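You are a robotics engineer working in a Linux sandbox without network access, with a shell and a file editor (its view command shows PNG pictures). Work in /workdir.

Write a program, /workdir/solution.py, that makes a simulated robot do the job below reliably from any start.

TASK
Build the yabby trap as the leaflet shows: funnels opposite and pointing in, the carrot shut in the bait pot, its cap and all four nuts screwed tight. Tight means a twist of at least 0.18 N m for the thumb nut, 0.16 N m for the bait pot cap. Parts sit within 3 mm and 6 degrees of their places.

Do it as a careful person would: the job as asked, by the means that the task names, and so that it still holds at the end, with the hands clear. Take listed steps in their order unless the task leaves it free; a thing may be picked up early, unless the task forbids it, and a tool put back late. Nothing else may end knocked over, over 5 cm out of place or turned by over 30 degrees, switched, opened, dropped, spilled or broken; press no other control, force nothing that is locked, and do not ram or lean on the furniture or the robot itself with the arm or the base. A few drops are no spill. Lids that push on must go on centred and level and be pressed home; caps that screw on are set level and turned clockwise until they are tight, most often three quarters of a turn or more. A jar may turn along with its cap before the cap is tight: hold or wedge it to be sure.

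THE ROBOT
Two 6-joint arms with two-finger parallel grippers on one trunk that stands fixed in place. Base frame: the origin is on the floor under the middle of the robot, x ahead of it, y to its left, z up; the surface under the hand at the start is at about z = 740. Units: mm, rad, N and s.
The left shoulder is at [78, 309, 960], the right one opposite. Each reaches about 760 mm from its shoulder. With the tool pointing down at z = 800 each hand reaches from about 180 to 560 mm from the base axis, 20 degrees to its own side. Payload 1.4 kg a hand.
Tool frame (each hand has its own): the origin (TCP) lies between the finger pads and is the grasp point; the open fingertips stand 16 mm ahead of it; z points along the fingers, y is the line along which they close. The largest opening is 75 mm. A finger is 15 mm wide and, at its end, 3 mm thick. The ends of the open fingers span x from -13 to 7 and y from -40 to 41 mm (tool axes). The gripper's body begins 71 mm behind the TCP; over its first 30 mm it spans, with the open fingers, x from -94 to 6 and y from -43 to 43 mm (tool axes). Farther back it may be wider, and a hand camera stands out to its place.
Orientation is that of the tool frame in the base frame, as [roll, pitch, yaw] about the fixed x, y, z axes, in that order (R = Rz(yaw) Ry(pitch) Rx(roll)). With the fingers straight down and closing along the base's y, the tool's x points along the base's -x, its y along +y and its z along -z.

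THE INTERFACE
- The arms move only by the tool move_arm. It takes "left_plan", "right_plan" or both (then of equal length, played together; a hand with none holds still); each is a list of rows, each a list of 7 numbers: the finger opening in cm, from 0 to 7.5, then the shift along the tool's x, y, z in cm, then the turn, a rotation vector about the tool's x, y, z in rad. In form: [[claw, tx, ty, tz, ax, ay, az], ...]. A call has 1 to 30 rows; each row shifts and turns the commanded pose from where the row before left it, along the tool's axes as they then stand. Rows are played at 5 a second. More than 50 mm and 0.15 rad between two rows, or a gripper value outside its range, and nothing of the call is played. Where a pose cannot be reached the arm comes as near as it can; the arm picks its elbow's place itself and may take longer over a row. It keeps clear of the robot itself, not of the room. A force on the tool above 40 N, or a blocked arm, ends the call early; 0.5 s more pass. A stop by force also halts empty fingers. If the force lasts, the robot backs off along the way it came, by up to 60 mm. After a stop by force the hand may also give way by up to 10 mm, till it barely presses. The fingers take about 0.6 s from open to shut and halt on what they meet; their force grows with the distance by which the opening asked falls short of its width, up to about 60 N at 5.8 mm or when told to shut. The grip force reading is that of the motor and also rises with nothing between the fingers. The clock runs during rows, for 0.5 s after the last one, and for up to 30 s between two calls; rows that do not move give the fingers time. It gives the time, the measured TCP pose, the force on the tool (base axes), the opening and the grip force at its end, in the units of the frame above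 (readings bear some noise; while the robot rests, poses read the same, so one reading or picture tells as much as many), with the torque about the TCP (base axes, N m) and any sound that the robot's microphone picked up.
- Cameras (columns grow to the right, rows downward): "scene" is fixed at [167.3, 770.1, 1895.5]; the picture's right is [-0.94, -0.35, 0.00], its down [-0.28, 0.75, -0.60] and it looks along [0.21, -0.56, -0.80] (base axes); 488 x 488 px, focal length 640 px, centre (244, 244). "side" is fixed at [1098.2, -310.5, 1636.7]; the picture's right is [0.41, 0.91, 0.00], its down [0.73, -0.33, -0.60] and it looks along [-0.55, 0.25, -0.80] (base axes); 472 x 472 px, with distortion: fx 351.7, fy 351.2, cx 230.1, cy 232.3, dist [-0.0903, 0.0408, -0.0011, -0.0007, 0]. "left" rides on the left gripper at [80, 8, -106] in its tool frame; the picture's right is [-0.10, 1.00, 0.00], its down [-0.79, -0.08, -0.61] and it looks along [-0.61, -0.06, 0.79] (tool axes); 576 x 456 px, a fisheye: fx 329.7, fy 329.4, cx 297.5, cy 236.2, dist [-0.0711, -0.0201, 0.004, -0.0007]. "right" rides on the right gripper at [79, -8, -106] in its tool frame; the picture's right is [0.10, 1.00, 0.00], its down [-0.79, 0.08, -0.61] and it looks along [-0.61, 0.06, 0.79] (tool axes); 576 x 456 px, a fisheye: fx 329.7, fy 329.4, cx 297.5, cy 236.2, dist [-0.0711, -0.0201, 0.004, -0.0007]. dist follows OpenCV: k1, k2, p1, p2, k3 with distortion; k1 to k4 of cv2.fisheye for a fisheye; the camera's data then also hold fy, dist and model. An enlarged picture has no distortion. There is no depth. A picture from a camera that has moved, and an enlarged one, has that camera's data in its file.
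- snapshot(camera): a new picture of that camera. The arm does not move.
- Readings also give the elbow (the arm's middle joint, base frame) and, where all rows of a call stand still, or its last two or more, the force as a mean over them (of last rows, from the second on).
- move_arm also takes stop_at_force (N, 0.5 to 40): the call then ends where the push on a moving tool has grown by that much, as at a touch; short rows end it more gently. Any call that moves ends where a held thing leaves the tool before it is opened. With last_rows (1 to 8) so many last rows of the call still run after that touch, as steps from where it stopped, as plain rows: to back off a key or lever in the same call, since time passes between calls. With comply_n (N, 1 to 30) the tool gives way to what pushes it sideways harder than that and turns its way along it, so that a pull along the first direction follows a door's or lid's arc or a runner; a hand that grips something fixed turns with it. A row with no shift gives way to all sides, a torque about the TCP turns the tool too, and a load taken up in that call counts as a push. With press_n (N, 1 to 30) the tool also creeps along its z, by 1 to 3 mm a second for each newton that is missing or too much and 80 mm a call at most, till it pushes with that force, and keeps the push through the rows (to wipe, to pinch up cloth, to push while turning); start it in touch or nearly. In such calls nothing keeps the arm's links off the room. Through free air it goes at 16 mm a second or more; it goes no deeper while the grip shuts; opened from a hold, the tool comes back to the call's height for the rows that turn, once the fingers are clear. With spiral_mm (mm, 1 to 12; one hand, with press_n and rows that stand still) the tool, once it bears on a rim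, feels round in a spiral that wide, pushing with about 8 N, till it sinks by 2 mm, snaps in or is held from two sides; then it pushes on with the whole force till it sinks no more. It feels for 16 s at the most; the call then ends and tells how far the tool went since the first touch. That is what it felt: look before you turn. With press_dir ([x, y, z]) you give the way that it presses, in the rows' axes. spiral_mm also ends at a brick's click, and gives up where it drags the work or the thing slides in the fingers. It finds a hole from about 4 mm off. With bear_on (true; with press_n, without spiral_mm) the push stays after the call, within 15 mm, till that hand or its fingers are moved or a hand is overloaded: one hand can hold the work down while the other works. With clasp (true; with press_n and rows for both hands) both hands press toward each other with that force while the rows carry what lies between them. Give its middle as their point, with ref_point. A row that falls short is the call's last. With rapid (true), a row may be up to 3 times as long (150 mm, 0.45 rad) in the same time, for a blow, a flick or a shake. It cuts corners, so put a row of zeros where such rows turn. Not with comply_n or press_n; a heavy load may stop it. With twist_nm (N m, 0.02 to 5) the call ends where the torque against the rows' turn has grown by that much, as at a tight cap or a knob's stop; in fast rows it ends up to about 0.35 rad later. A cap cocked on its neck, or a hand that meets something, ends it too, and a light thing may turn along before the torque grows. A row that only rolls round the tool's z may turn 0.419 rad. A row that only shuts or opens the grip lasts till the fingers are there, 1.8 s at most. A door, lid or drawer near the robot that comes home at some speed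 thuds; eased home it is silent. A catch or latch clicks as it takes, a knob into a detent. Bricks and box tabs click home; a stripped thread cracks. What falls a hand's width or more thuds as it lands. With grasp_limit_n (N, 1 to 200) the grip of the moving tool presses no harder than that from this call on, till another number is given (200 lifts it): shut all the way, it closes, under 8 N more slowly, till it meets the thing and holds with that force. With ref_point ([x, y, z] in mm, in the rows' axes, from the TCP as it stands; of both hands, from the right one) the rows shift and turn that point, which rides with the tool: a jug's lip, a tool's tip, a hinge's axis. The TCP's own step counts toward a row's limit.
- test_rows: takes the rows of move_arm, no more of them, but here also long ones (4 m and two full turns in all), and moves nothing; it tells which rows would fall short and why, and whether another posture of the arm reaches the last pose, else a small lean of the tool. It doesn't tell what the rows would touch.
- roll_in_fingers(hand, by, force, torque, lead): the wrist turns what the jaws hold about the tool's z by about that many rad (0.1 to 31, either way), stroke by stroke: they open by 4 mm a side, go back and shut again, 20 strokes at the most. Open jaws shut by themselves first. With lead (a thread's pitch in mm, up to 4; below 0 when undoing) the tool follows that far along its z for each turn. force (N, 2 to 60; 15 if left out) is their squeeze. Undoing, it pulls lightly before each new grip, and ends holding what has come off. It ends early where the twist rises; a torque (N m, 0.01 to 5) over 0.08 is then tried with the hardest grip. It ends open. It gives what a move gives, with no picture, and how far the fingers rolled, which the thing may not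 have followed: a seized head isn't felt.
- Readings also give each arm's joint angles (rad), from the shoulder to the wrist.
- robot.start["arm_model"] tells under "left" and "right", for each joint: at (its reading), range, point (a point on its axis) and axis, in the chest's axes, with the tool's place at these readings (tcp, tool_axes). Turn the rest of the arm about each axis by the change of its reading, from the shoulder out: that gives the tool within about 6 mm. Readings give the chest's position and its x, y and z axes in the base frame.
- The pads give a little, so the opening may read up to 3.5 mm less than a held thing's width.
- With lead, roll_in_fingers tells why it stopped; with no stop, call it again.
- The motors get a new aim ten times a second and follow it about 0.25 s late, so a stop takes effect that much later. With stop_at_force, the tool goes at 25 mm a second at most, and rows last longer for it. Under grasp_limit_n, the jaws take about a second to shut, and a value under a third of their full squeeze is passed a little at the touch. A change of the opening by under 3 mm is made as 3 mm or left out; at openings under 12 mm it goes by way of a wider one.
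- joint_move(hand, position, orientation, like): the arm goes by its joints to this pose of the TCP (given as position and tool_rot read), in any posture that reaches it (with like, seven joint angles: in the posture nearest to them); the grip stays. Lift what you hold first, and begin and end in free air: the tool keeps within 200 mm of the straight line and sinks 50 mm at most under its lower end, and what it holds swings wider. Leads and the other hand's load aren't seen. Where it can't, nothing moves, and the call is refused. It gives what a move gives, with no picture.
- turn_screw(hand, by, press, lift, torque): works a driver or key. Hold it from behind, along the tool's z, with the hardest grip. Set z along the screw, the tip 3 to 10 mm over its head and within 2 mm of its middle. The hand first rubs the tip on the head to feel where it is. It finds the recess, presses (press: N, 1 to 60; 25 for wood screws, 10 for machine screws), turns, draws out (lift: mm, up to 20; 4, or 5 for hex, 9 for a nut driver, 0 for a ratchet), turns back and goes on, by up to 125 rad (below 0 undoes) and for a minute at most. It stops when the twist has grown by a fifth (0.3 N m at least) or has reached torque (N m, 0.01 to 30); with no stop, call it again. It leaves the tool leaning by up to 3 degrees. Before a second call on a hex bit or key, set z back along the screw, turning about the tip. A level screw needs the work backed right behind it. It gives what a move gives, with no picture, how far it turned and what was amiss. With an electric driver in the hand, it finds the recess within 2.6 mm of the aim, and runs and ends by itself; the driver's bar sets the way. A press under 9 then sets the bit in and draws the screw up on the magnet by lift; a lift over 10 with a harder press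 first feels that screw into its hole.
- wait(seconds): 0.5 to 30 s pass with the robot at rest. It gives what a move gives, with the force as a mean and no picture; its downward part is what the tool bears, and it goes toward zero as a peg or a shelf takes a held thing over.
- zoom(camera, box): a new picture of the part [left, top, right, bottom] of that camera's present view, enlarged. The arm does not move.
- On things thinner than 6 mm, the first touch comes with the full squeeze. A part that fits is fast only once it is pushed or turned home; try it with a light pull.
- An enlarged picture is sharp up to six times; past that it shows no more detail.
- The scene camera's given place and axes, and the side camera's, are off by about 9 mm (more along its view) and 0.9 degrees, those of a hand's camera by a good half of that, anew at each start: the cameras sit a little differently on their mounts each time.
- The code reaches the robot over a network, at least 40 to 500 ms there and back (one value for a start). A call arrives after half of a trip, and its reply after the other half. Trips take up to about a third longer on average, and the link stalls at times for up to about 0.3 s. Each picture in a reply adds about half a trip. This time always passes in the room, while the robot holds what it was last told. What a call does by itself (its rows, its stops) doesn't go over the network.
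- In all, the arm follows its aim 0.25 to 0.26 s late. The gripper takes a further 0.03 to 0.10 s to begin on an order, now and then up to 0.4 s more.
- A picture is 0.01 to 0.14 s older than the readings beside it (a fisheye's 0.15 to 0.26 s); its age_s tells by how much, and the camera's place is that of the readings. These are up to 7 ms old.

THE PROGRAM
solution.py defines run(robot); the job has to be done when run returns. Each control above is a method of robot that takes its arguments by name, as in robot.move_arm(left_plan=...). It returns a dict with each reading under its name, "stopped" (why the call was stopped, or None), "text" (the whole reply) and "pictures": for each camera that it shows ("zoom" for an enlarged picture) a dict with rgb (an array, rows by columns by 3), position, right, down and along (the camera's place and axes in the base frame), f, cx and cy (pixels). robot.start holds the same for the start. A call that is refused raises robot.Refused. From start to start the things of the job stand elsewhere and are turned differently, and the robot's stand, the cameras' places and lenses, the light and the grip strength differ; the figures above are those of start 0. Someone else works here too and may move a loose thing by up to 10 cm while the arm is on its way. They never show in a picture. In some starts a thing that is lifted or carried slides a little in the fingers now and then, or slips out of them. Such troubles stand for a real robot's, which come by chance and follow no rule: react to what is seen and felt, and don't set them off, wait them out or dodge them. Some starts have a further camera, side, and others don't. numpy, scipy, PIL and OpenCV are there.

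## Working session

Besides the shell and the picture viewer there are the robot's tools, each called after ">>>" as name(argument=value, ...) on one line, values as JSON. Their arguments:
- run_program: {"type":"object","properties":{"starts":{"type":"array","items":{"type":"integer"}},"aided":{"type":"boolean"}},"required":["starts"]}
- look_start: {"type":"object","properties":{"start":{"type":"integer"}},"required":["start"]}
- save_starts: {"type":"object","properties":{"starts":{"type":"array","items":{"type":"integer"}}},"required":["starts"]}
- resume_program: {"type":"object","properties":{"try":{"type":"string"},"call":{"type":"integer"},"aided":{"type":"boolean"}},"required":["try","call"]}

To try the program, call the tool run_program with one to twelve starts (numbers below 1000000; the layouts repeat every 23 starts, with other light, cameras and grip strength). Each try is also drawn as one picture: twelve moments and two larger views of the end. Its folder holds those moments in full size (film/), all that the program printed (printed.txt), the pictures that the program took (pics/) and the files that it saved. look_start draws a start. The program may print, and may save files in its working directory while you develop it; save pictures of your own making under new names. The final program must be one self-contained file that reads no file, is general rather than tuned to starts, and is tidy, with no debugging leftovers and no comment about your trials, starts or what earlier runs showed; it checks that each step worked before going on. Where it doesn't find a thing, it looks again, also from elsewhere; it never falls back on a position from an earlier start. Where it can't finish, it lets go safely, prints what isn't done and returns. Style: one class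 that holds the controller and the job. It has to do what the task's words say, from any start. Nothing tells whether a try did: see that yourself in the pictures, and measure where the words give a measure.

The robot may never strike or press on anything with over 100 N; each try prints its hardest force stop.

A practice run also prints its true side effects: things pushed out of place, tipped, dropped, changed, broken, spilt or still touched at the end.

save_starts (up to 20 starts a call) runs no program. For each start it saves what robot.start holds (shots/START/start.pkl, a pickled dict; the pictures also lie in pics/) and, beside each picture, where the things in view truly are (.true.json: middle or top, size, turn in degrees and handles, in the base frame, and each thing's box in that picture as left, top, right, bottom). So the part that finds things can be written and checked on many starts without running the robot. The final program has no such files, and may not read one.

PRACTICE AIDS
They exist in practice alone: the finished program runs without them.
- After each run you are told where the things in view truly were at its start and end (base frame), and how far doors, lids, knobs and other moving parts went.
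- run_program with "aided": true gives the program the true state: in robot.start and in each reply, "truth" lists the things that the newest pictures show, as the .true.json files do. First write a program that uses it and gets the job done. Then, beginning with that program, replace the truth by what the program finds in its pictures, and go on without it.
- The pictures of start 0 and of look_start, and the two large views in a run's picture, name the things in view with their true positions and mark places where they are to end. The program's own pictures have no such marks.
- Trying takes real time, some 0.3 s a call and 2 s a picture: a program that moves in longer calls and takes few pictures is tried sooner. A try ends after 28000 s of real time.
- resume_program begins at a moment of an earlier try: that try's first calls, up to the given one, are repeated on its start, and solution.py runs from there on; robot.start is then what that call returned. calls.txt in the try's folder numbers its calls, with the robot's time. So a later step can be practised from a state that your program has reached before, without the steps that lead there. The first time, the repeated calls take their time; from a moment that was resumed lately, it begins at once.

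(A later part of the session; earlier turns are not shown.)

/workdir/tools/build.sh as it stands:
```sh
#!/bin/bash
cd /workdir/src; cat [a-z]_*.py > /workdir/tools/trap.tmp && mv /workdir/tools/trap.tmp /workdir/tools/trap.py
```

```bash
cd /workdir; cat src/f_fit.py src/g_job.py
```

```text
    # -------------------------------------------------------------- fitting parts

    def misses(self, part, goal):
        """How far the leading points of a part are from their places at a goal."""
        return carry(self.pose(part), part.shape.leading) - carry(goal, part.shape.leading)

    def seat_at(self, part, height):
        """The pose of a part over its seat, at a height above the table."""
        return self.pose(self.base) @ shift(z=height - part.seat[2, 3]) @ part.seat

    def light_push(self, hand, point):
        """The force that lets a point of the tool sink clearly when nothing bears it."""
        turning = self.giving(hand, self.arms[hand].joints, (0, 0, 1), point)
        return np.clip(11 / (turning ** 2 @ STIFFNESS), 2, 5)

    def wiggle(self, hand, goal, radius, swing=0.0, harder=0.0):
        """Circles the load about a pose while pressing it straight down; gives its misses."""
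        part, time = self.arms[hand].load, np.linspace(0, 1, 29)[1:] if radius else np.ones(1)
        size = np.minimum(1, np.minimum(4 * time, 3 * (1 - time)))
        across, along = size * np.cos(6 * PI * time), size * np.sin(6 * PI * time)
        sunk = min(self.misses(part, goal)[:, 2].mean(), 0)
        poses = shift(radius * across, radius * along, sunk) @ goal @ spin(2, swing * size * np.sin(10 * PI * time))
        path, point = self.reach(hand, self.holding_at(hand, poses))[0], part.local[:3, 3]
        forces = (self.light_push(hand, point) + harder) * np.c_[-along / 4, across / 4, -np.ones(len(time))]
        self.follow(hand, path, free=False, push=self.giving(hand, path, forces, point))
        return self.misses(part, goal)

    def tap_in(self, hand, goal):
        """Sets the load down again and again, each time where its way in most likely is; tells whether it sank in."""
        part, lead, tops = self.arms[hand].load, np.zeros(2), [-2.0]
        places = np.mgrid[-5:5.1:0.5, -5:5.1:0.5].reshape(2, -1).T
        chances = (1 + (length(places) / 3) ** 2) ** -2

        def catches(offsets):
            return np.exp(-(length(offsets) / 1.3) ** 4)

        for tap in range(12):
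            top, target = np.median(tops), places[(catches(places[:, None] - places) @ chances).argmax()]
            aim, lifted = shift(*target + lead) @ goal, shift(*self.misses(part, goal)[0, :2], top + 4) @ goal
            hop = np.vstack([[lifted], shift(z=top + np.array([4.5, 4.5, 2.5, 0.5, -1])) @ aim])
            self.follow(hand, self.reach(hand, self.holding_at(hand, hop))[0], rest=0, free=False)
            self.wiggle(hand, aim, 0)
            miss = self.misses(part, goal)[0]
            if top - 4 < miss[2] and (miss[2] < top - 0.7 or not tap):
                self.wiggle(hand, shift(*miss[:2]) @ goal, 2)
            depth = self.misses(part, goal)[0, 2]
            if depth < top - 3.5:
                return True
            tops.append(depth)
            lead = np.clip(lead + (target - miss[:2]) / 2, -3, 3)
            chances *= 1 - 0.9 * catches(places - miss[:2])
        return False

    def rock_in(self, hand, goal, witness):
        """Rocks a wide load on its seat until all its leading points sink in; the other hand's camera may check it."""
        part = self.arms[hand].load
        self.slide(hand, self.holding_at(hand, shift(z=-2) @ goal), step=4, free=False)
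        for radius in (0, 2, 3.5, 5):
            if self.wiggle(hand, goal, radius, 0.7 * radius / length(part.shape.leading).max())[:, 2].max() < -4.5:
                break
        self.aim_at(hand, goal, witness)
        miss = self.misses(part, self.seat_at(part, SEATS[part.kind].contact))
        return miss[:, 2].max() < -4.5 and length(miss[:, :2]).max() < 6

    def aim_at(self, hand, goal, cameras):
        """Measures the load and what is built round its goal; tells whether the load was seen."""
        part = self.arms[hand].load
        around = carry(goal, part.shape.leading)[:, None] + np.array(list(itertools.product((-20, 20), repeat=3)))
        seen = False
        for camera in cameras:
            picture = self.picture(camera)
            self.track(picture, self.base, NUDGE)
            if seen:
                self.measure(picture, part)
            else:
                seen = self.track(picture, part, SLIDE, inverse(part.local) @ shift(*PAD[0]))
            for points in around:
                picture = self.close_up(camera, points)
                self.measure(picture, self.base)
                seen = self.measure(picture, part) or seen
        return seen

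    def lower(self, hand, goal):
        """Lets a load that has found its way sink to its goal, in short steps so that it cannot bind hard."""
        part = self.arms[hand].load
        for _ in range(10):
            above = self.misses(part, goal)[:, 2].mean()
            step = shift(z=max(above - 25, 0)) @ goal
            path = self.reach(hand, self.holding_at(hand, between(shift(z=above) @ goal, step, 3)))[0]
            self.follow(hand, path, free=False, push=self.giving(hand, path, (0, 0, -1.5), part.local[:3, 3]))
            if above < 25:
                break
            if self.misses(part, step)[:, 2].mean() > 5:
                self.wiggle(hand, step, 1.5)

    def insert(self, hand):
        """Feels the load into its seat on the base."""
        part, cameras = self.arms[hand].load, [hand]
        contact, home = SEATS[part.kind].contact, part.seat[2, 3]
        wide = len(part.shape.leading) > 1
        above, *below = self.holding_at(hand, np.array([self.seat_at(part, z) for z in (contact + 25, contact, home)]))
        self.go(hand, above, *below)
        if wide and self.view(OTHER[hand], (part, self.base), self.seat_at(part, contact)[:3, 3], (200, 450), below):
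            cameras.insert(0, OTHER[hand])
        self.aim_at(hand, self.seat_at(part, contact + 12), cameras[:1])
        for _ in range(4):
            self.settle(hand, self.holding_at(hand, self.seat_at(part, contact + 11)), 3)
            self.aim_at(hand, self.seat_at(part, contact), cameras)
            goal = self.seat_at(part, contact)
            if part.kind == "cap":
                self.slide(hand, self.holding_at(hand, shift(z=-2) @ goal), step=4, free=False)
                self.wiggle(hand, goal, 1.5)
                return
            if self.rock_in(hand, goal, cameras[:-1]) if wide else self.tap_in(hand, goal):
                break
            lift = 12 - self.misses(part, goal)[:, 2].min()
            self.slide(hand, shift(z=lift) @ self.tool(hand), step=8, rest=0, free=False)
        else:
            raise Setback(f"the {part.kind} did not go in")
        if part.kind == "carrot":
            self.settle(hand, self.holding_at(hand, self.seat_at(part, home)), 3)
        else:
            self.press_home(hand)

    def press_home(self, hand):
        """Takes a load that has found its way down to its seat; a post has to be turned into its square socket."""
        part = self.arms[hand].load
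        goal, post = self.pose(self.base) @ part.seat, part.kind == "post"
        self.grip(hand, 0.0, grasp_limit_n=14)
        self.lower(hand, goal)
        for radius in (1.5, 3) if post else (0, 1.5, 3):
            if self.wiggle(hand, goal, radius, 0.02 * radius * post, 2.0)[:, 2].max() < 2:
                return

    def press_again(self, part):
        """Takes hold of a part that stands too high and works it home."""
        goal = self.pose(self.base) @ part.seat
        choice = self.choose_grasp(part, HOLDS[part.kind], goal[None], 0)
        if choice is not None:
            hand = choice.hand
            self.take(part, choice)
            self.slide(hand, self.holding_at(hand, shift(z=8 + self.misses(part, goal)[:, 2].max()) @ goal), step=4)
            self.aim_at(hand, self.pose(part), [hand])
            self.press_home(hand)
            self.leave_in_seat(hand)

    def leave_in_seat(self, hand):
        """Believes the load to sit in its seat; the cap stays in the fingers to be turned."""
        part = self.arms[hand].load
        turn = 0.03 if part.kind == "post" else 0.004
        self.rebase(part, self.base, part.seat, [0.004, 0.004, turn, 0.5, 0.5, 3])
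        self.loosen(self.base, NUDGE)
        if part.kind == "cap":
            self.arms[hand].load = None
        else:
            self.release(hand)

    def turn(self, hand, axis, grasp, yaws, sink=0.0, step=0.12, **options):
        """Turns the tool about an upright axis from one yaw to another while it sinks."""
        parts = np.linspace(0, 1, int(abs(yaws[1] - yaws[0]) / step) + 2)[1:]
        poses = axis @ shift(z=-sink * parts) @ spin(2, yaws[0] + (yaws[1] - yaws[0]) * parts) @ grasp
        return self.follow(hand, self.reach(hand, poses)[0], free=False, **options)

    def sweep(self, hand, axis, grasp):
        """The first and last yaw of the longest clockwise turn that a hand can make about an upright axis."""
        yaws = np.arange(PI, -3 * PI, -0.05)
        good = np.r_[False, self.reach(hand, axis @ spin(2, yaws) @ grasp)[1] > 0.12, False]
        runs = np.flatnonzero(np.diff(good)).reshape(-1, 2) - [0, 1]
        return max(yaws[runs], default=np.zeros(2), key=lambda ends: ends[0] - ends[1])

    def stands_twist(self, hand, torque):
        """Twists the gripped part clockwise by the wrist's spring; tells whether it stands a torque in N mm."""
        self.grip(hand, 0.0, grasp_limit_n=200)
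        for _ in range(7):
            before = self.tool(hand)
            joints, margin = self.reach(hand, before @ spin(2, torque / STIFFNESS[5] + 0.02))
            if margin < 0.02 or self.follow(hand, [joints], free=False):
                break
            if twist(inverse(before) @ self.tool(hand))[2] < 0.02:
                return True
        return False

    def screw(self, part, hand=None):
        """Turns a part on its thread, stroke by stroke, until it is tight; the hand that is named has it gripped."""
        thread, hold = THREADS[part.kind], HOLDS[part.kind]
        grasp, gripped = thread.grasp, hand is not None
        sweeps = {side: self.sweep(side, self.pose(part), grasp) for side in SIDE}
        hand = hand or max(SIDE, key=lambda side: np.ptp(sweeps[side]) - out_from(side, self.pose(part)) / 300)
        arm, (first, last) = self.arms[hand], sweeps[hand]
        if first - last < 1:
            raise Setback(f"the {part.kind} is out of reach for turning")
        if not gripped:
            arm.claw, arm.hold = hold.opening, hold
            self.go(hand, self.pose(part) @ shift(z=22) @ spin(2, first) @ grasp, self.pose(part) @ spin(2, last) @ grasp)
        for stroke in range(24):
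            if not gripped:
                self.get_in_step(hand)
                picture = self.picture(hand)
                self.track(picture, self.base, NUDGE)
                self.measure(picture, part)
                self.settle(hand, self.pose(part) @ spin(2, first) @ grasp, 2.5)
            self.grip(hand, 0.0, grasp_limit_n=25)
            if abs(arm.gap - hold.width) > 4:
                self.release(hand)
                self.height_over_seat(part)
                raise Setback(f"the fingers missed the {part.kind}")
            held, wrist = inverse(self.pose(part)) @ self.tool(hand), arm.joints[5]
            yaw = first + wrap(heading(held @ DOWN) - first)
            off = carry(inverse(grasp) @ spin(2, -yaw) @ held, PAD)[0] - PAD[0]
            stopped = self.turn(hand, self.pose(part), grasp @ shift(off[0], 0, off[2]), (yaw, last),
                                thread.pitch * (yaw - last) / 2 / PI + 1.5, twist_nm=0.2)
            tight = stopped and stroke > 0 and self.stands_twist(hand, thread.tight)
            part.local = part.local @ shift(z=-thread.pitch * abs(arm.joints[5] - wrist) / 2 / PI)
            self.loosen(part, [0, 0, 0, 0, 0, 0.3 * thread.pitch])
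            if tight:
                self.release(hand)
                return
            yaw = last + wrap(heading(inverse(self.pose(part)) @ self.tool(hand) @ DOWN) - last - 2) + 2
            self.grip(hand, hold.opening)
            self.turn(hand, self.pose(part) @ shift(z=3), grasp, (yaw, first), step=0.25, rapid=True)
            gripped = False
        raise Setback(f"the {part.kind} does not get tight")

    def height_over_seat(self, part):
        """Measures how far a part stands over its last place; one that is not seen there is lost."""
        middle = self.outline(part).mean(0)
        hands = sorted(SIDE, key=lambda hand: length(self.tool(hand)[:3, 3] - middle), reverse="wall" in part.kind)
        height = None
        for attempt, hand in enumerate(hands * 2):
            if attempt < 2 or self.view(hand, (part, self.base), middle, (170, 350)):
                picture = self.picture(hand)
                if self.track(picture, self.base, NUDGE) and self.track(picture, part, STRAY):
                    height = part.local[2, 3] - part.seat[2, 3] + SEATS[part.kind].sinks
                    if height < 2.5 or attempt > 1:
                        break
        if height is None:
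            raise self.lose(part, "is not seen in its seat")
        return height

    # -------------------------------------------------------------- the steps of the leaflet

    def site_costs(self, sites, spare):
        """How badly poses of the base suit the work; infinite where they leave less than some mm to spare."""
        corners, funnels = sites[:, None] @ CORNERS, SEATS["funnel wall"]
        walls = shift(z=funnels.rise) @ sites[:, None] @ funnels.places[:, 0]
        slack = np.min([UPRIGHT_REACH - np.min([out_from(hand, corners) for hand in SIDE], 0).max(1),
                        corners[..., 0, 3].min(1) - 178,
                        100 * self.reach("left", walls[:, :1] @ WALL_HOLD.grasps)[1].max(1) - 12,
                        100 * self.reach("right", walls[:, 1:] @ HOLDS["take wall"].grasps)[1].max(1) - 8], 0)
        overhang = np.maximum(-self.table_depth[cell_of(corners[..., :3, 3])].min(1), 0)
        return np.where((slack >= spare) & (overhang < 70 - spare), 12 / (slack.clip(0) + 2) + overhang / 25, np.inf)

    def place_base(self):
        """Draws the base to where an upright hand can turn every thread and the walls can be put in."""
        x, y, yaw = np.mgrid[300:331:5, -78:79:6, -0.2:0.21:0.04].reshape(3, -1)
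        sites = on_table(x, y, yaw)
        for spare in (0, 0, -3, -6):
            if np.isfinite(self.site_costs(self.pose(self.base)[None], spare)[0]):
                return
            costs = self.site_costs(sites, 6) + np.abs(yaw)
            self.haul(self.base, HOLDS["base"], sites[np.isfinite(costs)], costs[np.isfinite(costs)])
        raise Setback("the base does not stay where it is needed")

    def draw_rim_nearer(self, rim):
        pose = self.pose(rim)
        x, y = np.mgrid[-260:-39:20, -100:101:20].reshape(2, -1)
        goals = shift(x, y) @ pose
        out = np.min([out_from(hand, goals) for hand in SIDE], 0)
        costs = np.hypot(x, 2 * y) / 200 + np.maximum(out - 560, 0) / 25
        costs += np.maximum(-self.table_depth[cell_of((goals[:, None] @ CORNERS)[..., :3, 3])].min(1), 0) / 10
        self.haul(rim, HOLDS["wire"], goals, costs)

    def fetch(self, kind):
        """Picks a part of a kind and gives it a free seat, such that the others can follow."""
        seating = SEATS[kind]
        parts = [part for part in self.parts if part.kind == kind]
        places = [place for place in seating.places
                  if not any(part.done and length(part.seat[:3, 3] - place[0, :3, 3]) < 20 for part in parts)]
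        parts = [part for part in parts if not part.done]
        hold = HOLDS["upright cap" if kind == "cap" else kind]
        for _ in range(3):
            self.recheck()
            base = self.pose(self.base)
            choices = [[self.choose_grasp(part, hold, base @ place, seating.rise) for place in places] for part in parts]
            costs = np.array([[choice.cost if choice else 99 for choice in row] for row in choices])
            row, column = min(zip(*linear_sum_assignment(costs)), key=lambda pair: costs[pair])
            part, choice = parts[row], choices[row][column]
            if choice is None and "wall" in kind:
                choice = self.choose_hand_over(part, base @ places[column], seating.rise)
            if choice is not None:
                break
            if kind == "rim":
                self.draw_rim_nearer(part)
            elif "wall" in kind or not self.set_aside(part, base[None]):
                raise Setback(f"the {kind} is out of reach")
        else:
            raise Setback(f"the {kind} cannot be brought to its seat")
        self.pick(part, choice)
        part.seat = inverse(base) @ choice.goal
        if kind == "cap":
            grasp = THREADS[kind].grasp
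            part.seat = part.seat @ spin(2, self.sweep(choice.hand, choice.goal, grasp)[0]) @ grasp @ inverse(choice.grasp)
        return part

    def mount(self, kind):
        """Brings one more part of a kind home, or goes on with one that is under way."""
        under_way = [part for part in self.parts if part.kind == kind and part.seat is not None and not part.done]
        part = under_way[0] if under_way else self.fetch(kind)
        hand = self.holder(part)
        if hand and self.arms[hand].hold is HOLDS["give wall"]:
            self.hand_over(hand)
            hand = OTHER[hand]
        if hand:
            self.insert(hand)
            self.leave_in_seat(hand)
        elif kind not in THREADS:
            self.press_again(part)
        if kind in THREADS:
            self.screw(part, hand if kind == "cap" else None)
        if kind != "carrot":
            height = self.height_over_seat(part)
            if height > 3.5:
                raise Setback(f"the {kind} stands {height:.0f} mm too high")
            self.base.shape = joined(self.base.shape, part.shape, shift(z=-SEATS[kind].sinks) @ part.seat)
        part.done = True

    def recover(self):
        """After a setback, frees the hands and looks for what is lost."""
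        for hand, arm in self.arms.items():
            if arm.load is None:
                if arm.claw == 0:
                    self.grip(hand, arm.hold.opening, grasp_limit_n=200)
                away = self.tool(hand) @ shift(z=-BACK_OFF)
                if self.room_check(hand)(self.true_joints(hand)) < 20 and self.reach(hand, away)[1] > 0:
                    self.slide(hand, away)
            elif arm.load.seat is not None and length(self.misses(arm.load, self.seat_at(arm.load, 0))[:, :2]).max() < 40:
                clear = self.seat_at(arm.load, SEATS[arm.load.kind].contact + 25)
                self.grip(hand, 0.0, grasp_limit_n=arm.hold.squeeze)
                self.slide(hand, shift(z=max(-self.misses(arm.load, clear)[:, 2].mean(), 0)) @ self.tool(hand))
        self.search()
        for hand, arm in self.arms.items():
            if arm.load is not None and arm.load.seat is None:
                self.put_away(hand)

    def persist(self, step, *arguments):
        """Takes a step, and takes it again after setbacks."""
        for attempt in range(8):
            try:
                if attempt:
                    self.recover()
                return step(*arguments)
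            except Setback as setback:
                last = setback
                print(f"Setback: {setback}.")
        raise last

    def withdraw(self):
        """Leaves what the hands hold on the table and takes them out of the way."""
        for hand, arm in self.arms.items():
            try:
                if arm.load is not None:
                    self.put_away(hand)
                self.rest(hand)
            except Setback as setback:
                print(f"The {hand} hand is not clear: {setback}.")

    def build(self):
        try:
            self.persist(self.survey)
            self.persist(self.place_base)
            for kind in SEATS:
                while any(part.kind == kind and not part.done for part in self.parts):
                    self.persist(self.mount, kind)
            print("The trap is built.")
        except Setback as setback:
            left = [part.kind for part in self.parts if part.kind in SEATS and not part.done]
            print(f"Stopped because {setback}. Not done: {', '.join(left)}.")
        self.withdraw()


def run(robot):
    TrapBuilder(robot).build()
```

```bash
cd /workdir; cat tools/dev.py; cat tools/mockall.sh; cat tools/ed.py; ls tools; nproc
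```

```text
"""development wrapper: logging, overlays, truth"""
import sys,os,pickle,time,copy,functools,traceback
import trap
trap.cv2.setNumThreads(1)
from trap import *
np.set_printoptions(precision=1,suppress=True,linewidth=220)
KIND={'yabby trap base':'base','corner post':'post','mesh wall':'mesh wall','funnel wall':'funnel wall','carrot chunk':'carrot','top rim':'rim','thumb nut':'nut','bait pot cap':'cap'}
def overlay(picture,fit,s=1):
    im=np.ascontiguousarray(picture['rgb']).copy()
    if s!=1: im=cv2.resize(im,None,fx=s,fy=s,interpolation=cv2.INTER_CUBIC)
    if fit is not None:
        for u,a in zip(fit.pixels,fit.agrees):
            cv2.circle(im,(int((u[0]+.5)*s*8-4),int((u[1]+.5)*s*8-4)),10,(0,255,0) if a>.4 else (255,0,255),-1,cv2.LINE_AA,3)
    return im
_fit=trap.fit_edges
LAST={}
def logged_fit(picture,model,expected,spread,scenery):
    t=time.process_time(); fit=_fit(picture,model,expected,spread,scenery); LAST.update(fit=fit,expected=expected,spread=spread,scenery=scenery,t=time.process_time()-t); return fit
trap.fit_edges=logged_fit
LOG=[None]
def brief(v):
    if isinstance(v,Body): return v.kind+'@%d,%d'%tuple(ME[0].pose(v)[:2,3])
    if isinstance(v,np.ndarray):
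        if v.shape==(4,4): return 'P(%.0f %.0f %.0f y%.0f t%.0f)'%(*v[:3,3],np.degrees(heading(v)),np.degrees(np.arccos(min(1,abs(v[2,2])))))
        return str(v.ravel()) if v.size<=12 else 'A%s'%(v.shape,)
    if isinstance(v,SimpleNamespace):
        if hasattr(v,'grasp'): return 'choice(%s tilt %.0f at %s goal %s cost %.2f)'%(v.hand,np.degrees(np.arccos(-v.grasp[2,2])),v.grasp[:3,3],brief(getattr(v,'goal',None)),getattr(v,'cost',0))
        return 'ns'
    if isinstance(v,(list,tuple)): return '['+' '.join(map(brief,v))+']'
    if isinstance(v,float): return '%.2f'%v
    if callable(v): return v.__name__
    return str(v)
ME=[None]
class Dev(TrapBuilder):
    nfit=0; ncall=0; dump=True; depth=0; saving=True; check=True
    def __init__(s,robot):
        ME[0]=s; super().__init__(robot)
    def log(s,*a):
        if LOG[0] is None: LOG[0]=open('log.txt','w',buffering=1)
        print('%4d %4.0f'%(s.ncall,s.reply['time']),' '*s.depth,*a,file=LOG[0])
    def call(s,control,**k):
        s.ncall+=1; r=super().call(control,**k)
        if r: s.log('STOPPED',control,r)
        extra=[l for l in s.reply['text'].split('\n') if l and not l.startswith(('left','right','chest','time'))]
        extra=[l for l in extra if not l.startswith(('stops so far','stopped in'))]+[l for l in s.reply['text'].split('\n') if 'reach' in l and l not in extra]
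        if extra: s.log('TEXT',*extra)
        return r
    def picture(s,camera,box=None):
        s.ncall+=1; p=super().picture(camera,box); p['n']=s.ncall; return p
    def match(s,picture,body):
        fit=super().match(picture,body); s.nfit+=1
        txt='none' if fit is None else 'match %.2f n %d surprise %.1f stout %.1f move %s'%(fit.match,fit.points,fit.surprise,fit.stout,twist(inverse(LAST['expected'])@fit.pose)*[57.3,57.3,57.3,1,1,1])
        s.log('fit %d %s %s %s%s'%(s.nfit,picture['camera'],body.kind,txt,' LOW' if fit is not None and (fit.match<.45 or fit.surprise>6) else ''))
        if s.dump:
            os.makedirs('fits',exist_ok=True); h=picture['camera']; n=picture.get('n',0)
            if not os.path.exists('fits/p%d%s.pkl'%(n,h)):
                pic={k:v for k,v in picture.items() if k not in('features','rgb')}; pic['jpg']=cv2.imencode('.jpg',np.ascontiguousarray(picture['rgb']),[1,93,cv2.IMWRITE_JPEG_SAMPLING_FACTOR,cv2.IMWRITE_JPEG_SAMPLING_FACTOR_444])[1]
                pickle.dump(pic,open('fits/p%d%s.pkl'%(n,h),'wb'))
            pickle.dump(dict(pic='p%d%s'%(n,h),kind=body.kind,built=[(p.kind,p.seat) for p in s.parts if p.done],camera=s.pose(s.cameras[h]),world=s.pose(body),**LAST),open('fits/%d.pkl'%s.nfit,'wb'))
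        return fit
    def show(s,h,tag=''):
        a=s.arms[h]; r=s.reply
        s.log(tag,h[0],'tcp',s.tool(h)[:3,3],'lag',np.round((a.aim-a.joints)*1000).astype(int),'F',r[h+'_force'],'T',r[h+'_ft_torque'],'gap',r[h+'_finger_gap'],r[h+'_grip_force'])
    def follow(s,hand,path,*a,**k):
        r=super().follow(hand,path,*a,**k)
        if not k.get('free',True): s.show(hand,'pushed miss %s'%(links(hand,s.true_joints(hand))[6]-links(hand,np.array(path)[-1])[6])[:3,3])
        return r
    def grip(s,hand,claw,*a,**k):
        r=super().grip(hand,claw,*a,**k); s.show(hand,'grip %.0f'%claw); return r
    def survey(s):
        if s.table_depth is None: super().survey()
    def persist(s,step,*a):
        r=super().persist(step,*a)
        if s.saving: s.save('s%d'%s.ncall)
        return r
    def state(s):
        for h,a in s.arms.items(): s.log(h,'root',twist(shift(-60,-300*SIDE[h],-960)@s.pose(a.root))*[1e3,1e3,1e3,1,1,1],'off',a.errors[0]*1000,'flex',a.errors[2]*1000,'back',a.errors[3]*1000,'sag',a.sag*1000,'tool',twist(a.tool.local)*[1e3,1e3,1e3,1,1,1],'mount',twist(inverse(a.mount)@s.cameras[h].local)*[1e3,1e3,1e3,1,1,1])
    def beliefs(s):
        out=[]
        for p in s.parts:
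            e=p.shape.edges[:,:2].reshape(-1,3); c=carry(s.pose(p),[(e.min(0)+e.max(0))/2])[0]
            out.append((p.kind,p.known,c.tolist(),float(np.degrees(heading(s.pose(p))))))
        return out
    def save(s,name='state'):
        d={k:v for k,v in s.__dict__.items() if k not in('robot',)}; d['reply']={k:v for k,v in s.reply.items() if k!='pictures'}
        d['lenses']={c:{k:v for k,v in p.items() if k!='features'} for c,p in s.lenses.items()}; d['beliefs_']=s.beliefs()
        pickle.dump(d,open(name+'.pkl','wb')); s.log('SAVED',name); s.state()
    @classmethod
    def load(cls,robot,path):
        s=cls.__new__(cls); s.__dict__.update(pickle.load(open(path,'rb'))); s.robot=robot; ME[0]=s; s.depth=0
        for b in s.bodies: b.shape=SHAPES.get(b.kind)
        for p in s.parts:
            if p.done and p.kind!='carrot': s.base.shape=joined(s.base.shape,p.shape,shift(z=-SEATS[p.kind].sinks)@p.seat)
        return s
def wrap_method(name):
    def method(s,*a,**k):
        s.log('>',name,*map(brief,a),*['%s=%s'%(n,brief(v)) for n,v in k.items()]); s.depth+=1; t=time.process_time()
        try: r=getattr(super(Dev,s),name)(*a,**k)
        except Setback as e:
            s.depth-=1; s.log('<',name,'SETBACK',e); raise
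        s.depth-=1; t=time.process_time()-t
        if r is not None or t>3: s.log('<',name,brief(r),'cpu %.0f'%t if t>3 else '')
        return r
    method.__name__=name; setattr(Dev,name,method)
for name in 'look look_out search confirm calibrate rest go view take release put_down set_aside plan_haul haul hand_over wiggle aim_at lower insert stands_twist screw height_over_seat place_base draw_rim_nearer fetch mount recover put_away recheck lose tap_in rock_in turn_over press_again'.split():
    if hasattr(TrapBuilder,name): wrap_method(name)
def load_fit(run,n):
    d=pickle.load(open(f'{run}/fits/{n}.pkl','rb'))
    if isinstance(d['pic'],str): d['pic']=pickle.load(open(f"{run}/fits/{d['pic']}.pkl",'rb'))
    d['pic']['rgb']=cv2.imdecode(d['pic']['jpg'],1); return d
#!/bin/bash
cd /workdir; tools/build.sh; export OMP_NUM_THREADS=1 OPENBLAS_NUM_THREADS=1
python3 tools/mock0.py 0 1 2 3 4 5 6 7 8 9 10 > /tmp/ma.txt 2>&1 &  python3 tools/mock0.py 11 12 13 14 15 16 17 18 19 20 21 22 > /tmp/mb.txt 2>&1; wait
cat /tmp/ma.txt /tmp/mb.txt | uniq | grep -v "hand_over funnel.*P(200 30\|trap is built\|draw_rim" | sed 's/ 740 y/ y/; s/ t0)//; s/set_aside//; s/ -> P(/>/; s/calls.*//' | tr -s ' \n' ' ' | sed 's/LAYOUT/\n/g'
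def edit(path,*pairs):
    p='/workdir/src/'+path if '/' not in path else path; s=open(p).read()
    for a,b in zip(pairs[::2],pairs[1::2]):
        assert s.count(a)==1,(path,s.count(a),a)
        s=s.replace(a,b)
    open(p,'w').write(s)
__pycache__
bf1.py
build.sh
bun.py
cal0.py
cal1.py
cal2.py
cal3.py
dev.py
dev_old.py
ed.py
edge0.py
env.py
exp.py
f1.py
f2.py
full.py
g1.py
g2.py
g3.py
g4.py
grid.py
ins.py
ins2.py
kfit.py
kin.py
m1.py
memlog.sh
mock0.py
mockall.sh
mosaic.py
pr.sh
refit.py
replay9.py
scr.py
slides.py
sv.py
sv2.py
t1.py
t2.py
t3.py
t4.py
t5.py
t6.py
t7.py
t8.py
trap.py
v1.py
vf.py
2
```

```bash
cd /workdir; cat src/b_vision.py
```

```text
# ------------------------------------------------------------------ pictures

OPEN_VIEW = SimpleNamespace(solids=[], balls=np.zeros((0, 4)))


def camera_pose(picture):
    pose = shift(*picture["position"])
    left, _, right = np.linalg.svd(np.array([picture["right"], picture["down"], picture["along"]]).T)
    pose[:3, :3] = left @ right
    return pose


def project(picture, points):
    """Pixels (column, row) of points given in the camera's axes."""
    aside = length(points[..., :2]) + 1e-9
    angle = np.arctan2(aside, points[..., 2])
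    terms = picture.get("dist")
    if picture.get("model") == "fisheye":
        angle = np.minimum(angle, 1.5)
        radius = angle * np.polyval([*terms[::-1], 1], angle ** 2)
    else:
        radius = np.tan(np.minimum(angle, 1.45))
        if terms is not None:
            square = np.minimum(radius ** 2, 1.2)
            radius = radius * (1 + terms[0] * square + terms[1] * square ** 2)
    focal = [picture["f"], picture.get("fy", picture["f"])]
    return points[..., :2] * (radius / aside)[..., None] * focal + [picture["cx"] - 0.5, picture["cy"] - 0.5]


def in_picture(picture, points, border=3):
    rows, columns = picture["rgb"].shape[:2]
    pixels = project(picture, points)
    inside = (pixels > border).all(-1) & (pixels < [columns - 1 - border, rows - 1 - border]).all(-1)
    return inside & (points[..., 2] > 0.48 * length(points))


def ramp(values, low, high):
    return np.clip((values - low) / (high - low), 0, 1)


def likeness(rgb, colour):
    """From 0 to 1, how much each pixel is green, orange or brass."""
    red, green, blue = np.moveaxis(rgb.astype(np.float32) + 6, -1, 0)
    if colour == "green":
        return ramp((green - red) / (green + red), -0.04, 0.22)
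    if colour == "orange":
        return ramp((red - green) / (red + green), 0.08, 0.32)
    return ramp((green - blue) / (green + blue), 0.14, 0.42)


def features(picture, colour):
    """The channels in which a part's edges are sought."""
    cache = picture.setdefault("features", {})
    if colour not in cache:
        rgb = picture["rgb"].astype(np.float32)
        if colour:
            cache[colour] = (likeness(rgb, colour) * 100)[..., None]
        else:
            red, green, blue = np.moveaxis(rgb, -1, 0)
            cache[colour] = np.dstack([rgb.mean(2), red - blue, green - (red + blue) / 2])
    return cache[colour]


def edge_points(picture, model, pose, scenery, spacing=7.0):
    """Points on the edges of a part (own axes) that show at this pose (camera axes).

    Returned with the edges' directions and a direction that leads out of the part.
    """
    eye = inverse(pose)[:3, 3]
    start, end, first, second, crease = np.moveaxis(model.edges, 1, 0)
    sight = eye - (start + end) / 2
    lit_first, lit_second = (first * sight).sum(1) > 0, (second * sight).sum(1) > 0
    shown = (lit_first != lit_second) | (lit_first & (crease[:, 0] > 0))
    start, end, outward = start[shown], end[shown], (first + second)[shown]
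    span = length(np.diff(project(picture, carry(pose, np.stack([start, end], 1))), axis=1))[:, 0]
    total = np.r_[0, np.cumsum(np.minimum(span, 2500) / min(spacing, span.sum() / 14 + 0.1))]
    marks = np.arange(0.5, total[-1], 1.0)
    edge = np.searchsorted(total, marks) - 1
    part = (marks - total[edge]) / np.diff(total)[edge]
    along = (end - start)[edge]
    points = start[edge] + along * part[:, None]
    keep = in_picture(picture, carry(pose, points), 5)
    solids = scenery.solids + [(pose @ solid, half) for solid, half in model.solids]
    keep[keep] = ~hidden(carry(pose, points[keep]), solids, scenery.balls)
    return points[keep], (along / length(along)[:, None])[keep], outward[edge][keep]


def edge_pixels(picture, pose, edges):
    """For edge points: pixels, outward normals, rates by a twist of the part, and pixels per mm."""
    points, along, outward = edges
    pixels = project(picture, carry(pose, points))
    by_point = np.stack([project(picture, carry(pose, points + step)) - pixels for step in np.eye(3) * 0.01], -1) * 100
    tangent = np.einsum("nij,nj->ni", by_point, along)
    normals = tangent[:, ::-1] * [1, -1] / (length(tangent)[:, None] + 1e-9)
    normals *= np.where(np.einsum("ni,nij,nj->n", normals, by_point, outward) < 0, -1, 1)[:, None]
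    rates = np.concatenate([np.cross(points[:, None], by_point), by_point], -1)
    return pixels, normals, rates, length(np.einsum("ni,nij->nj", normals, by_point))


def edge_strength(change):
    """From the change of the channels along an outward normal (last axis)."""
    return np.maximum(-change[..., 0], 0) if change.shape[-1] == 1 else length(change)


def nearest_edges(channels, pixels, normals, reach):
    """How far along its normal each point has a likely edge, and that edge's clearness."""
    steps = np.arange(-reach - 2, reach + 3)
    grid = (pixels[:, None, None] + steps[:, None, None] * normals[:, None, None]
            + np.arange(-2, 3)[:, None] * (normals[:, ::-1] * [1, -1])[:, None, None]).astype(np.float32)
    grid = grid.reshape(len(pixels), -1, 2)
    values = cv2.remap(channels, grid[..., 0], grid[..., 1], cv2.INTER_LINEAR, borderMode=cv2.BORDER_REPLICATE)
    values = values.reshape(len(pixels), len(steps), 5, -1).mean(2)
    strength = edge_strength(values[:, 2:] - values[:, :-2]) / 2
    before, middle, after = strength[:, :-2], strength[:, 1:-1], strength[:, 2:]
    merit = ((middle >= before) & (middle > after) & (middle > 2.5)) * np.minimum(middle, 25) ** 0.7
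    merit = merit * np.exp(-2 * (steps[2:-2] / reach) ** 2)
    best = np.arange(len(pixels)), merit.argmax(1)
    bend = np.minimum(before[best] - 2 * middle[best] + after[best], -1e-6)
    offset = best[1] - reach + np.clip((before[best] - after[best]) / bend / 2, -0.5, 0.5)
    return offset, (merit[best] > 0) * np.minimum(middle[best] / 10, 1)


def likely_twists(channels, pixels, normals, rates, spread, count):
    """Searches the spread of a part's pose; gives the best twists and the search's grain in pixels."""
    root = np.linalg.cholesky(spread)
    across = np.einsum("ni,nij->nj", normals, rates) @ root
    sizes = np.linalg.svd(across, compute_uv=False) / math.sqrt(len(pixels))
    grain = 1.5
    while np.prod(np.maximum(1, 3 * sizes / grain)) > 5000:
        grain *= 1.2
    if sizes[0] < 1.0:
        return [np.zeros(6)], grain
    small = cv2.GaussianBlur(channels, (0, 0), max(0.3 * grain, 0.7))
    small = cv2.resize(small, None, fx=1.4 / grain, fy=1.4 / grain, interpolation=cv2.INTER_AREA)
    small = small.reshape(small.shape[:2] + (-1,))
    down, right = np.gradient(small, axis=(0, 1))
    angles = np.arange(16) * PI / 8
    maps = []
    for angle in angles:
        facing = edge_strength(right * math.cos(angle) + down * math.sin(angle))
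        sideways = length(down * math.cos(angle) - right * math.sin(angle))
        clear = np.maximum(facing - sideways, 0)
        maps.append(np.pad(cv2.GaussianBlur(clear / (clear + 8), (0, 0), 0.8), 1))
    maps = np.array(maps)
    chosen = np.arange(len(pixels))[::len(pixels) // 120 + 1]
    bins = np.round(np.arctan2(normals[chosen, 1], normals[chosen, 0]) * 8 / PI).astype(int) % 16
    moves = (rates[chosen] @ root * 1.4 / grain).reshape(-1, 6).T.astype(np.float32)
    origin = ((pixels[chosen] + 0.5) * 1.4 / grain + 1).astype(np.float32)

    def merit(draws):
        cells = (origin + (draws.astype(np.float32) @ moves).reshape(len(draws), -1, 2)).astype(np.int32)
        found = maps[bins, cells[..., 1].clip(0, maps.shape[1] - 1), cells[..., 0].clip(0, maps.shape[2] - 1)]
        return found.mean(1) * np.exp(-0.008 * (draws ** 2).sum(1))

    axes = np.linalg.svd(across, full_matrices=False)[2]
    random = np.random.default_rng(0)
    widths = 1.4 * (sizes > 0.3 * grain)
    draws = random.normal(size=(int(np.prod(np.maximum(1, 3 * sizes / grain)) * 4) + 200, 6)) * widths @ axes
    scores, best = merit(draws), []
    while len(best) < count and scores.max() > 0.6 * (best[0][1] if best else 0):
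        top = draws[scores.argmax()]
        near = top + random.normal(size=(150, 6)) * np.minimum(widths, 0.5 * grain / (sizes + 1e-9)) @ axes
        near = np.vstack([top, near])
        best.append((near[merit(near).argmax()], scores.max()))
        scores[length((draws - top) @ axes.T * sizes) < 2.5 * grain] = -1
    return [root @ draw for draw, _ in best], grain


def refine(picture, model, expected, spread, pose, scenery, grain):
    """Draws a pose onto the picture's edges; the part may look a little stouter or leaner than its model."""
    channels, prior = features(picture, model.colour), np.linalg.inv(spread)
    reaches = [int(reach) for reach in grain * 2.5 * 0.62 ** np.arange(8) if reach > 4] + [4, 3, 3]
    stout = 0.0
    for round_, reach in enumerate(reaches):
        if round_ in (0, len(reaches) - 3):
            edges = edge_points(picture, model, pose, scenery)
            if len(edges[0]) < 8:
                return None
        pixels, normals, rates, scale = edge_pixels(picture, pose, edges)
        swell = np.hypot(0.55 if model.colour else 0.25, 0.18 * scale)
        offset, clearness = nearest_edges(channels, pixels + normals * (swell * stout)[:, None], normals, reach)
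        across = np.einsum("ni,nij->nj", normals, rates)
        noise = np.hypot(max(0.18 * reach, 0.5), 0.12 * scale)
        away, miss, offset = twist(inverse(expected) @ pose), offset / noise, offset + swell * stout
        for soft in (3.0, 1.5, 1.5):
            weight = clearness / noise ** 2 / (1 + (miss / soft) ** 2) ** 2 * min(1, (60 / len(miss)) ** 0.5)
            share = weight * swell / (weight @ swell ** 2 + 1)
            weighted = weight[:, None] * (across - np.outer(swell, share @ across))
            information, pull = weighted.T @ across, weighted.T @ offset
            step = np.linalg.solve(information + prior, pull - prior @ away)
            stout = share @ (offset - across @ step)
            miss = (offset - across @ step - swell * stout) / noise
        seen = pose @ motion(np.linalg.solve(information + prior * 1e-3, pull + prior @ step * 1e-3))
        pose = pose @ motion(step)
    agrees = clearness * np.exp(-miss ** 2 / 4)
    away = twist(inverse(expected) @ pose)
    return SimpleNamespace(pose=pose, seen=seen, information=information, match=agrees.mean(), points=len(agrees),
                           surprise=math.sqrt(away @ prior @ away + stout ** 2), pixels=pixels, agrees=agrees, stout=stout)


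def fit_edges(picture, model, expected, spread, scenery):
    """The pose (camera axes) near the expected one at which a part's edges best match the picture."""
    edges = edge_points(picture, model, expected, scenery)
    if len(edges[0]) < 8:
        return None
    pixels, normals, rates, _ = edge_pixels(picture, expected, edges)
    twists, grain = likely_twists(features(picture, model.colour), pixels, normals, rates, spread, 4)
    fits = [refine(picture, model, expected, spread, expected @ motion(guess), scenery, grain) for guess in twists]
    return max(filter(None, fits), default=None,
               key=lambda fit: fit.match * min(1, fit.points / len(pixels)) ** 0.5 - 0.006 * fit.surprise ** 2)


# ------------------------------------------------------------------ first sight of things

CELL = 3.0
CELLS = np.moveaxis(np.mgrid[-150:1000:CELL, -850:850:CELL, 0:1][..., 0], 0, -1).astype(np.float32)


def mark(colour, height, width, least, yaws=(0,), doubt=4.0):
    """What shows a part in a top view, the least match that proves it, the yaws to try and the doubt in mm."""
    step = yaws[1] - yaws[0] if len(yaws) > 1 else 2e-4
    return SimpleNamespace(colour=colour, height=height, width=width, least=least, yaws=yaws, doubt=doubt,
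                           sigmas=[1e-4, 1e-4, step / 2, 300, 300, 0.05])


MARKS = {"base": mark("orange", 28, 43, 0.55, np.arange(-2.5, 3) * PI / 12, 6),
         "rack": mark("green", 62, 230, 0.4, np.arange(-2, 3) * 0.2, 18),
         "rim": mark("brass", GRIP_HEIGHT, 26, 0.55, np.arange(-1, 2) * 0.2, 7),
         "cap": mark("orange", 12, 52, 0.65), "carrot": mark("orange", 24, 29, 0.65), "nut": mark("brass", 7, 26, 0.6),
         "post": mark(None, POST_HEIGHT, 22, 0.68, np.arange(3) * PI / 6)}


def disc(diameter):
    return cv2.getStructuringElement(cv2.MORPH_ELLIPSE, (int(diameter / CELL) // 2 * 2 + 1,) * 2)


def sample(picture, channels, points):
    """The values of a picture's channels at points (camera axes)."""
    pixels = project(picture, points).astype(np.float32)
    return cv2.remap(np.ascontiguousarray(channels), pixels[..., 0], pixels[..., 1], cv2.INTER_LINEAR)


def top_view(picture, eye, height):
    """A picture laid out on a level plane over the table, and which of the CELLS it shows."""
    points = carry(inverse(eye) @ shift(z=TABLE + height), CELLS)
    return sample(picture, picture["rgb"], points), in_picture(picture, points)


def post_tops(picture, eye):
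    """Pale spots that have an upright shaft under them, the likeliest first."""
    rgb, seen = top_view(picture, eye, POST_HEIGHT)
    red, _, blue = np.moveaxis(rgb.astype(np.float32) + 6, -1, 0)
    pale = cv2.morphologyEx(cv2.GaussianBlur((blue - red) / (blue + red), (0, 0), 1.2), cv2.MORPH_TOPHAT, disc(39))
    bright = cv2.GaussianBlur(blue, (0, 0), 1.5)
    pale = cv2.GaussianBlur(pale, (0, 0), 1.5) * ramp(bright / cv2.blur(blue, (15, 15)), 0.8, 1.05)
    pale *= ramp(bright, 50, 90) * cv2.erode(seen.astype(np.uint8), disc(15))
    peaks = (pale == cv2.dilate(pale, disc(24))) & (pale > 0.008)
    if not peaks.any():
        return []
    tops = CELLS[peaks] + [0, 0, TABLE + POST_HEIGHT]
    across = np.cross(tops - eye[:3, 3], [0, 0, 1])
    rows = tops[:, None] + (across / length(across)[:, None])[:, None] * np.arange(-18, 19, 1.5)[:, None]
    shafts = np.hstack([rows - [0, 0, down] for down in range(20, 105, 6)])
    shade = sample(picture, picture["rgb"].mean(2).astype(np.float32), carry(inverse(eye), shafts))
    stripes = np.diff(np.log(shade + 10).reshape(len(tops), -1, rows.shape[1]))
    usual = np.median(stripes, 1)
    merit = np.minimum(pale[peaks], 0.06) ** 0.5 * usual.std(1) / (np.abs(stripes - usual[:, None]).mean((1, 2)) + 0.03)
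    return [(*tops[k, :2], 0.0) for k in np.argsort(-merit) if merit[k] > 0.18]


def guesses(picture, eye, kind, known, slack):
    """Places and yaws at which a picture suggests a part, beside some known solids; the likeliest first."""
    if kind == "post":
        return post_tops(picture, eye)
    sign, found = MARKS[kind], []
    rgb, seen = top_view(picture, eye, sign.height)
    orange = seen & (likeness(rgb, "orange") > 0.6)
    mask = seen & (likeness(rgb, sign.colour) > 0.5) & (orange == (sign.colour == "orange"))
    rays = carry(inverse(eye) @ shift(z=TABLE + sign.height), CELLS[mask])
    mask[mask] = ~hidden(2 * rays, [(inverse(eye) @ pose, half + 3) for pose, half in known], OPEN_VIEW.balls)
    mask = cv2.morphologyEx(mask.astype(np.uint8), cv2.MORPH_OPEN, np.ones((2, 2)), anchor=(0, 0))
    mask = cv2.morphologyEx(mask, cv2.MORPH_CLOSE, disc(sign.width / 3.5))
    for contour in cv2.findContours(mask, cv2.RETR_EXTERNAL, cv2.CHAIN_APPROX_NONE)[0]:
        rim = CELLS[contour[:, 0, 1], contour[:, 0, 0], :2]
        middle, sides, angle = cv2.minAreaRect(rim)
        misfit = abs(min(sides) + CELL - sign.width) / sign.width
        if misfit > slack:
            continue
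        yaw = 0.0
        if kind == "rim":
            yaw, misfit = math.radians(angle + 90 * (sides[1] > sides[0])), abs(max(sides) - 56)
        elif kind == "rack":
            funnels = orange & (cv2.fillConvexPoly(np.zeros_like(mask), cv2.convexHull(contour), 1) > 0)
            if not funnels.any():
                continue
            x, y = CELLS[funnels].mean(0)[:2] - middle
            yaw = math.atan2(-x, y)
        found.append((misfit, (*middle, yaw)))
    return [guess for _, guess in sorted(found)]


def hull_of(cells):
    hull = cv2.convexHull(cv2.findNonZero(cells.astype(np.uint8)))
    return cv2.fillConvexPoly(np.zeros(cells.shape, np.uint8), hull, 1) > 0


def cell_of(points):
    """The index of the cells under points."""
    index = np.round((points[..., :2] - CELLS[0, 0, :2]) / CELL).astype(int).clip(0, np.array(CELLS.shape[:2]) - 1)
    return index[..., 0], index[..., 1]


def bare_table(picture, eye, inside):
    """The cells in which a picture shows the same plain surface as inside a patch of the table."""
    rgb, seen = top_view(picture, eye, 0)
    if (seen & inside).sum() < 2000:
        return np.zeros(seen.shape, bool)
    logs = np.log(rgb.astype(np.float32) + 6)
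    tint = cv2.blur(logs[..., :2] - logs[..., 1:], (3, 3))
    step = cv2.morphologyEx(cv2.medianBlur(logs[..., 1], 3), cv2.MORPH_GRADIENT, disc(15))
    plain = (length(tint - np.median(tint[seen & inside], 0)) < 0.06) & (step < np.median(step[seen & inside]) + 0.07)
    labels = cv2.connectedComponents(cv2.morphologyEx((plain & seen).astype(np.uint8), cv2.MORPH_OPEN, disc(24)))[1]
    return np.isin(labels, labels[inside]) & (labels > 0)


def table_depth(views, things):
    """For each cell, how far it lies inside the table's working area; from (picture, eye) pairs and the things' places.

    The area ends at the table's edge; behind the things, where the leaflet stands, only what shows bare counts.
    """
    inside = np.zeros(CELLS.shape[:2], bool)
    inside[cell_of(things)] = True
    inside = hull_of(inside)
    bare = np.sum([bare_table(*view, inside) for view in views], 0) >= 2
    near = np.min([length(CELLS[..., :2] - [60, 300 * side]) for side in SIDE.values()], 0) < 430
    table = (hull_of(inside | bare) & (hull_of(inside | near) | bare)).astype(np.uint8)
    return (cv2.distanceTransform(table, cv2.DIST_L2, 5) - cv2.distanceTransform(1 - table, cv2.DIST_L2, 5)) * CELL
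```

```bash
cd /workdir; grep -h "out of reach" runs/03[6-9]*/log.txt runs/04*/log.txt 2>/dev/null | cut -c1-330 | sort | uniq | head -30; cat tools/full.py; ls runs | tail -20; df -h /workdir | tail -1
```

```text
 202  343     TEXT left hand out of reach, approached as far as the arm can: row 10 (row 10: the arm would meet the robot's body; short by 5.0 mm and 0.017 rad)
 212  376     TEXT left hand out of reach, approached as far as the arm can: row 11 (row 11: the arm would meet the robot's body; short by 5.0 mm and 0.035 rad)
 215  379    TEXT left hand out of reach, approached as far as the arm can: row 1 (row 1: the arm would meet the robot's body; short by 16.0 mm and 0.017 rad)
 234  393     TEXT left hand out of reach, approached as far as the arm can: row 21 (row 21: the arm would meet the robot's body; short by 4.0 mm and 0.017 rad)
 234  431     TEXT left hand out of reach, approached as far as the arm can: row 11 (row 11: the arm would meet the robot's body; short by 3.0 mm and 0.035 rad)
 237  396    TEXT left hand out of reach, approached as far as the arm can: row 1 (row 1: the arm would meet the robot's body; short by 6.0 mm and 0.017 rad)
 237  434    TEXT left hand out of reach, approached as far as the arm can: row 1 (row 1: the arm would meet the robot's body; short by 4.0 mm and 0.017 rad)
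 254  464     TEXT left hand out of reach, approached as far as the arm can: row 11 (row 11: the arm would meet the robot's body; short by 4.0 mm and 0.035 rad)
 275  462     TEXT left hand out of reach, approached as far as the arm can: row 12 (row 12: the arm would meet the robot's body; short by 3.0 mm and 0.017 rad)
 277  543     TEXT left hand out of reach, approached as far as the arm can: row 12 (row 12: the arm would meet the robot's body; short by 9.0 mm and 0.017 rad)
 291  461     TEXT left hand out of reach, approached as far as the arm can: row 11 (row 11: the arm would meet the robot's body; short by 3.0 mm and 0.035 rad)
 292  462     TEXT left hand out of reach, approached as far as the arm can: row 1 (row 1: the arm would meet the robot's body; short by 7.0 mm and 0.035 rad)
 302  468     TEXT left hand out of reach, approached as far as the arm can: row 11 (row 11: the arm would meet the robot's body; short by 3.0 mm and 0.035 rad)
 305  471    TEXT left hand out of reach, approached as far as the arm can: row 3 (row 3: the arm would meet the robot's body; short by 10.0 mm and 0.0 rad)
 305  513     TEXT left hand out of reach, approached as far as the arm can: row 10 (row 10: the arm would meet the robot's body; short by 6.0 mm and 0.017 rad)
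 442  680     TEXT left hand out of reach, approached as far as the arm can: row 2 (row 2: the arm would meet the robot's body; short by 4.0 mm and 0.0 rad)
 610 1003     TEXT left hand out of reach, approached as far as the arm can: row 1 (row 1: the arm would meet the robot's body; short by 4.0 mm and 0.0 rad)
 611 1004     TEXT left hand out of reach, approached as far as the arm can: row 2 (row 2: the arm would meet the robot's body; short by 11.0 mm and 0.035 rad)
 645 1055     TEXT left hand out of reach, approached as far as the arm can: row 1 (row 1: the arm would meet the robot's body; short by 12.0 mm and 0.052 rad)
 889 1460     TEXT left hand out of reach, approached as far as the arm can: row 10 (row 10: the arm would meet the other arm; short by 6.0 mm and 0.035 rad)
 891 1461     TEXT right hand out of reach, approached as far as the arm can: row 1 (row 1: the arm would meet the other arm; short by 12.0 mm and 0.035 rad)
 905 1823   < fetch SETBACK the nut is out of reach
 905 1823  < mount SETBACK the nut is out of reach
 907 1823   < fetch SETBACK the nut is out of reach
 907 1823  < mount SETBACK the nut is out of reach
 909 1823   < fetch SETBACK the nut is out of reach
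 909 1823  < mount SETBACK the nut is out of reach
 911 1823   < fetch SETBACK the nut is out of reach
 911 1823  < mount SETBACK the nut is out of reach
 913 1823   < fetch SETBACK the nut is out of reach
import sys; sys.path.insert(0,'/workdir/tools')
from dev import *
def run(robot):
    s=Dev(robot); s.build(); print(s.ncall, 'calls', round(s.reply['time']), 's; cpu', round(time.process_time()))
035_start311
035_start312
035_start313
035_start314
036_start311
037_start311
038_start314
039_start315
039_start316
039_start317
039_start318
039_start319
039_start320
039_start321
039_start322
039_start323
039_start324
039_start325
039_start326
040_start0
/dev/vda        252G   11G   71G  13% /
```

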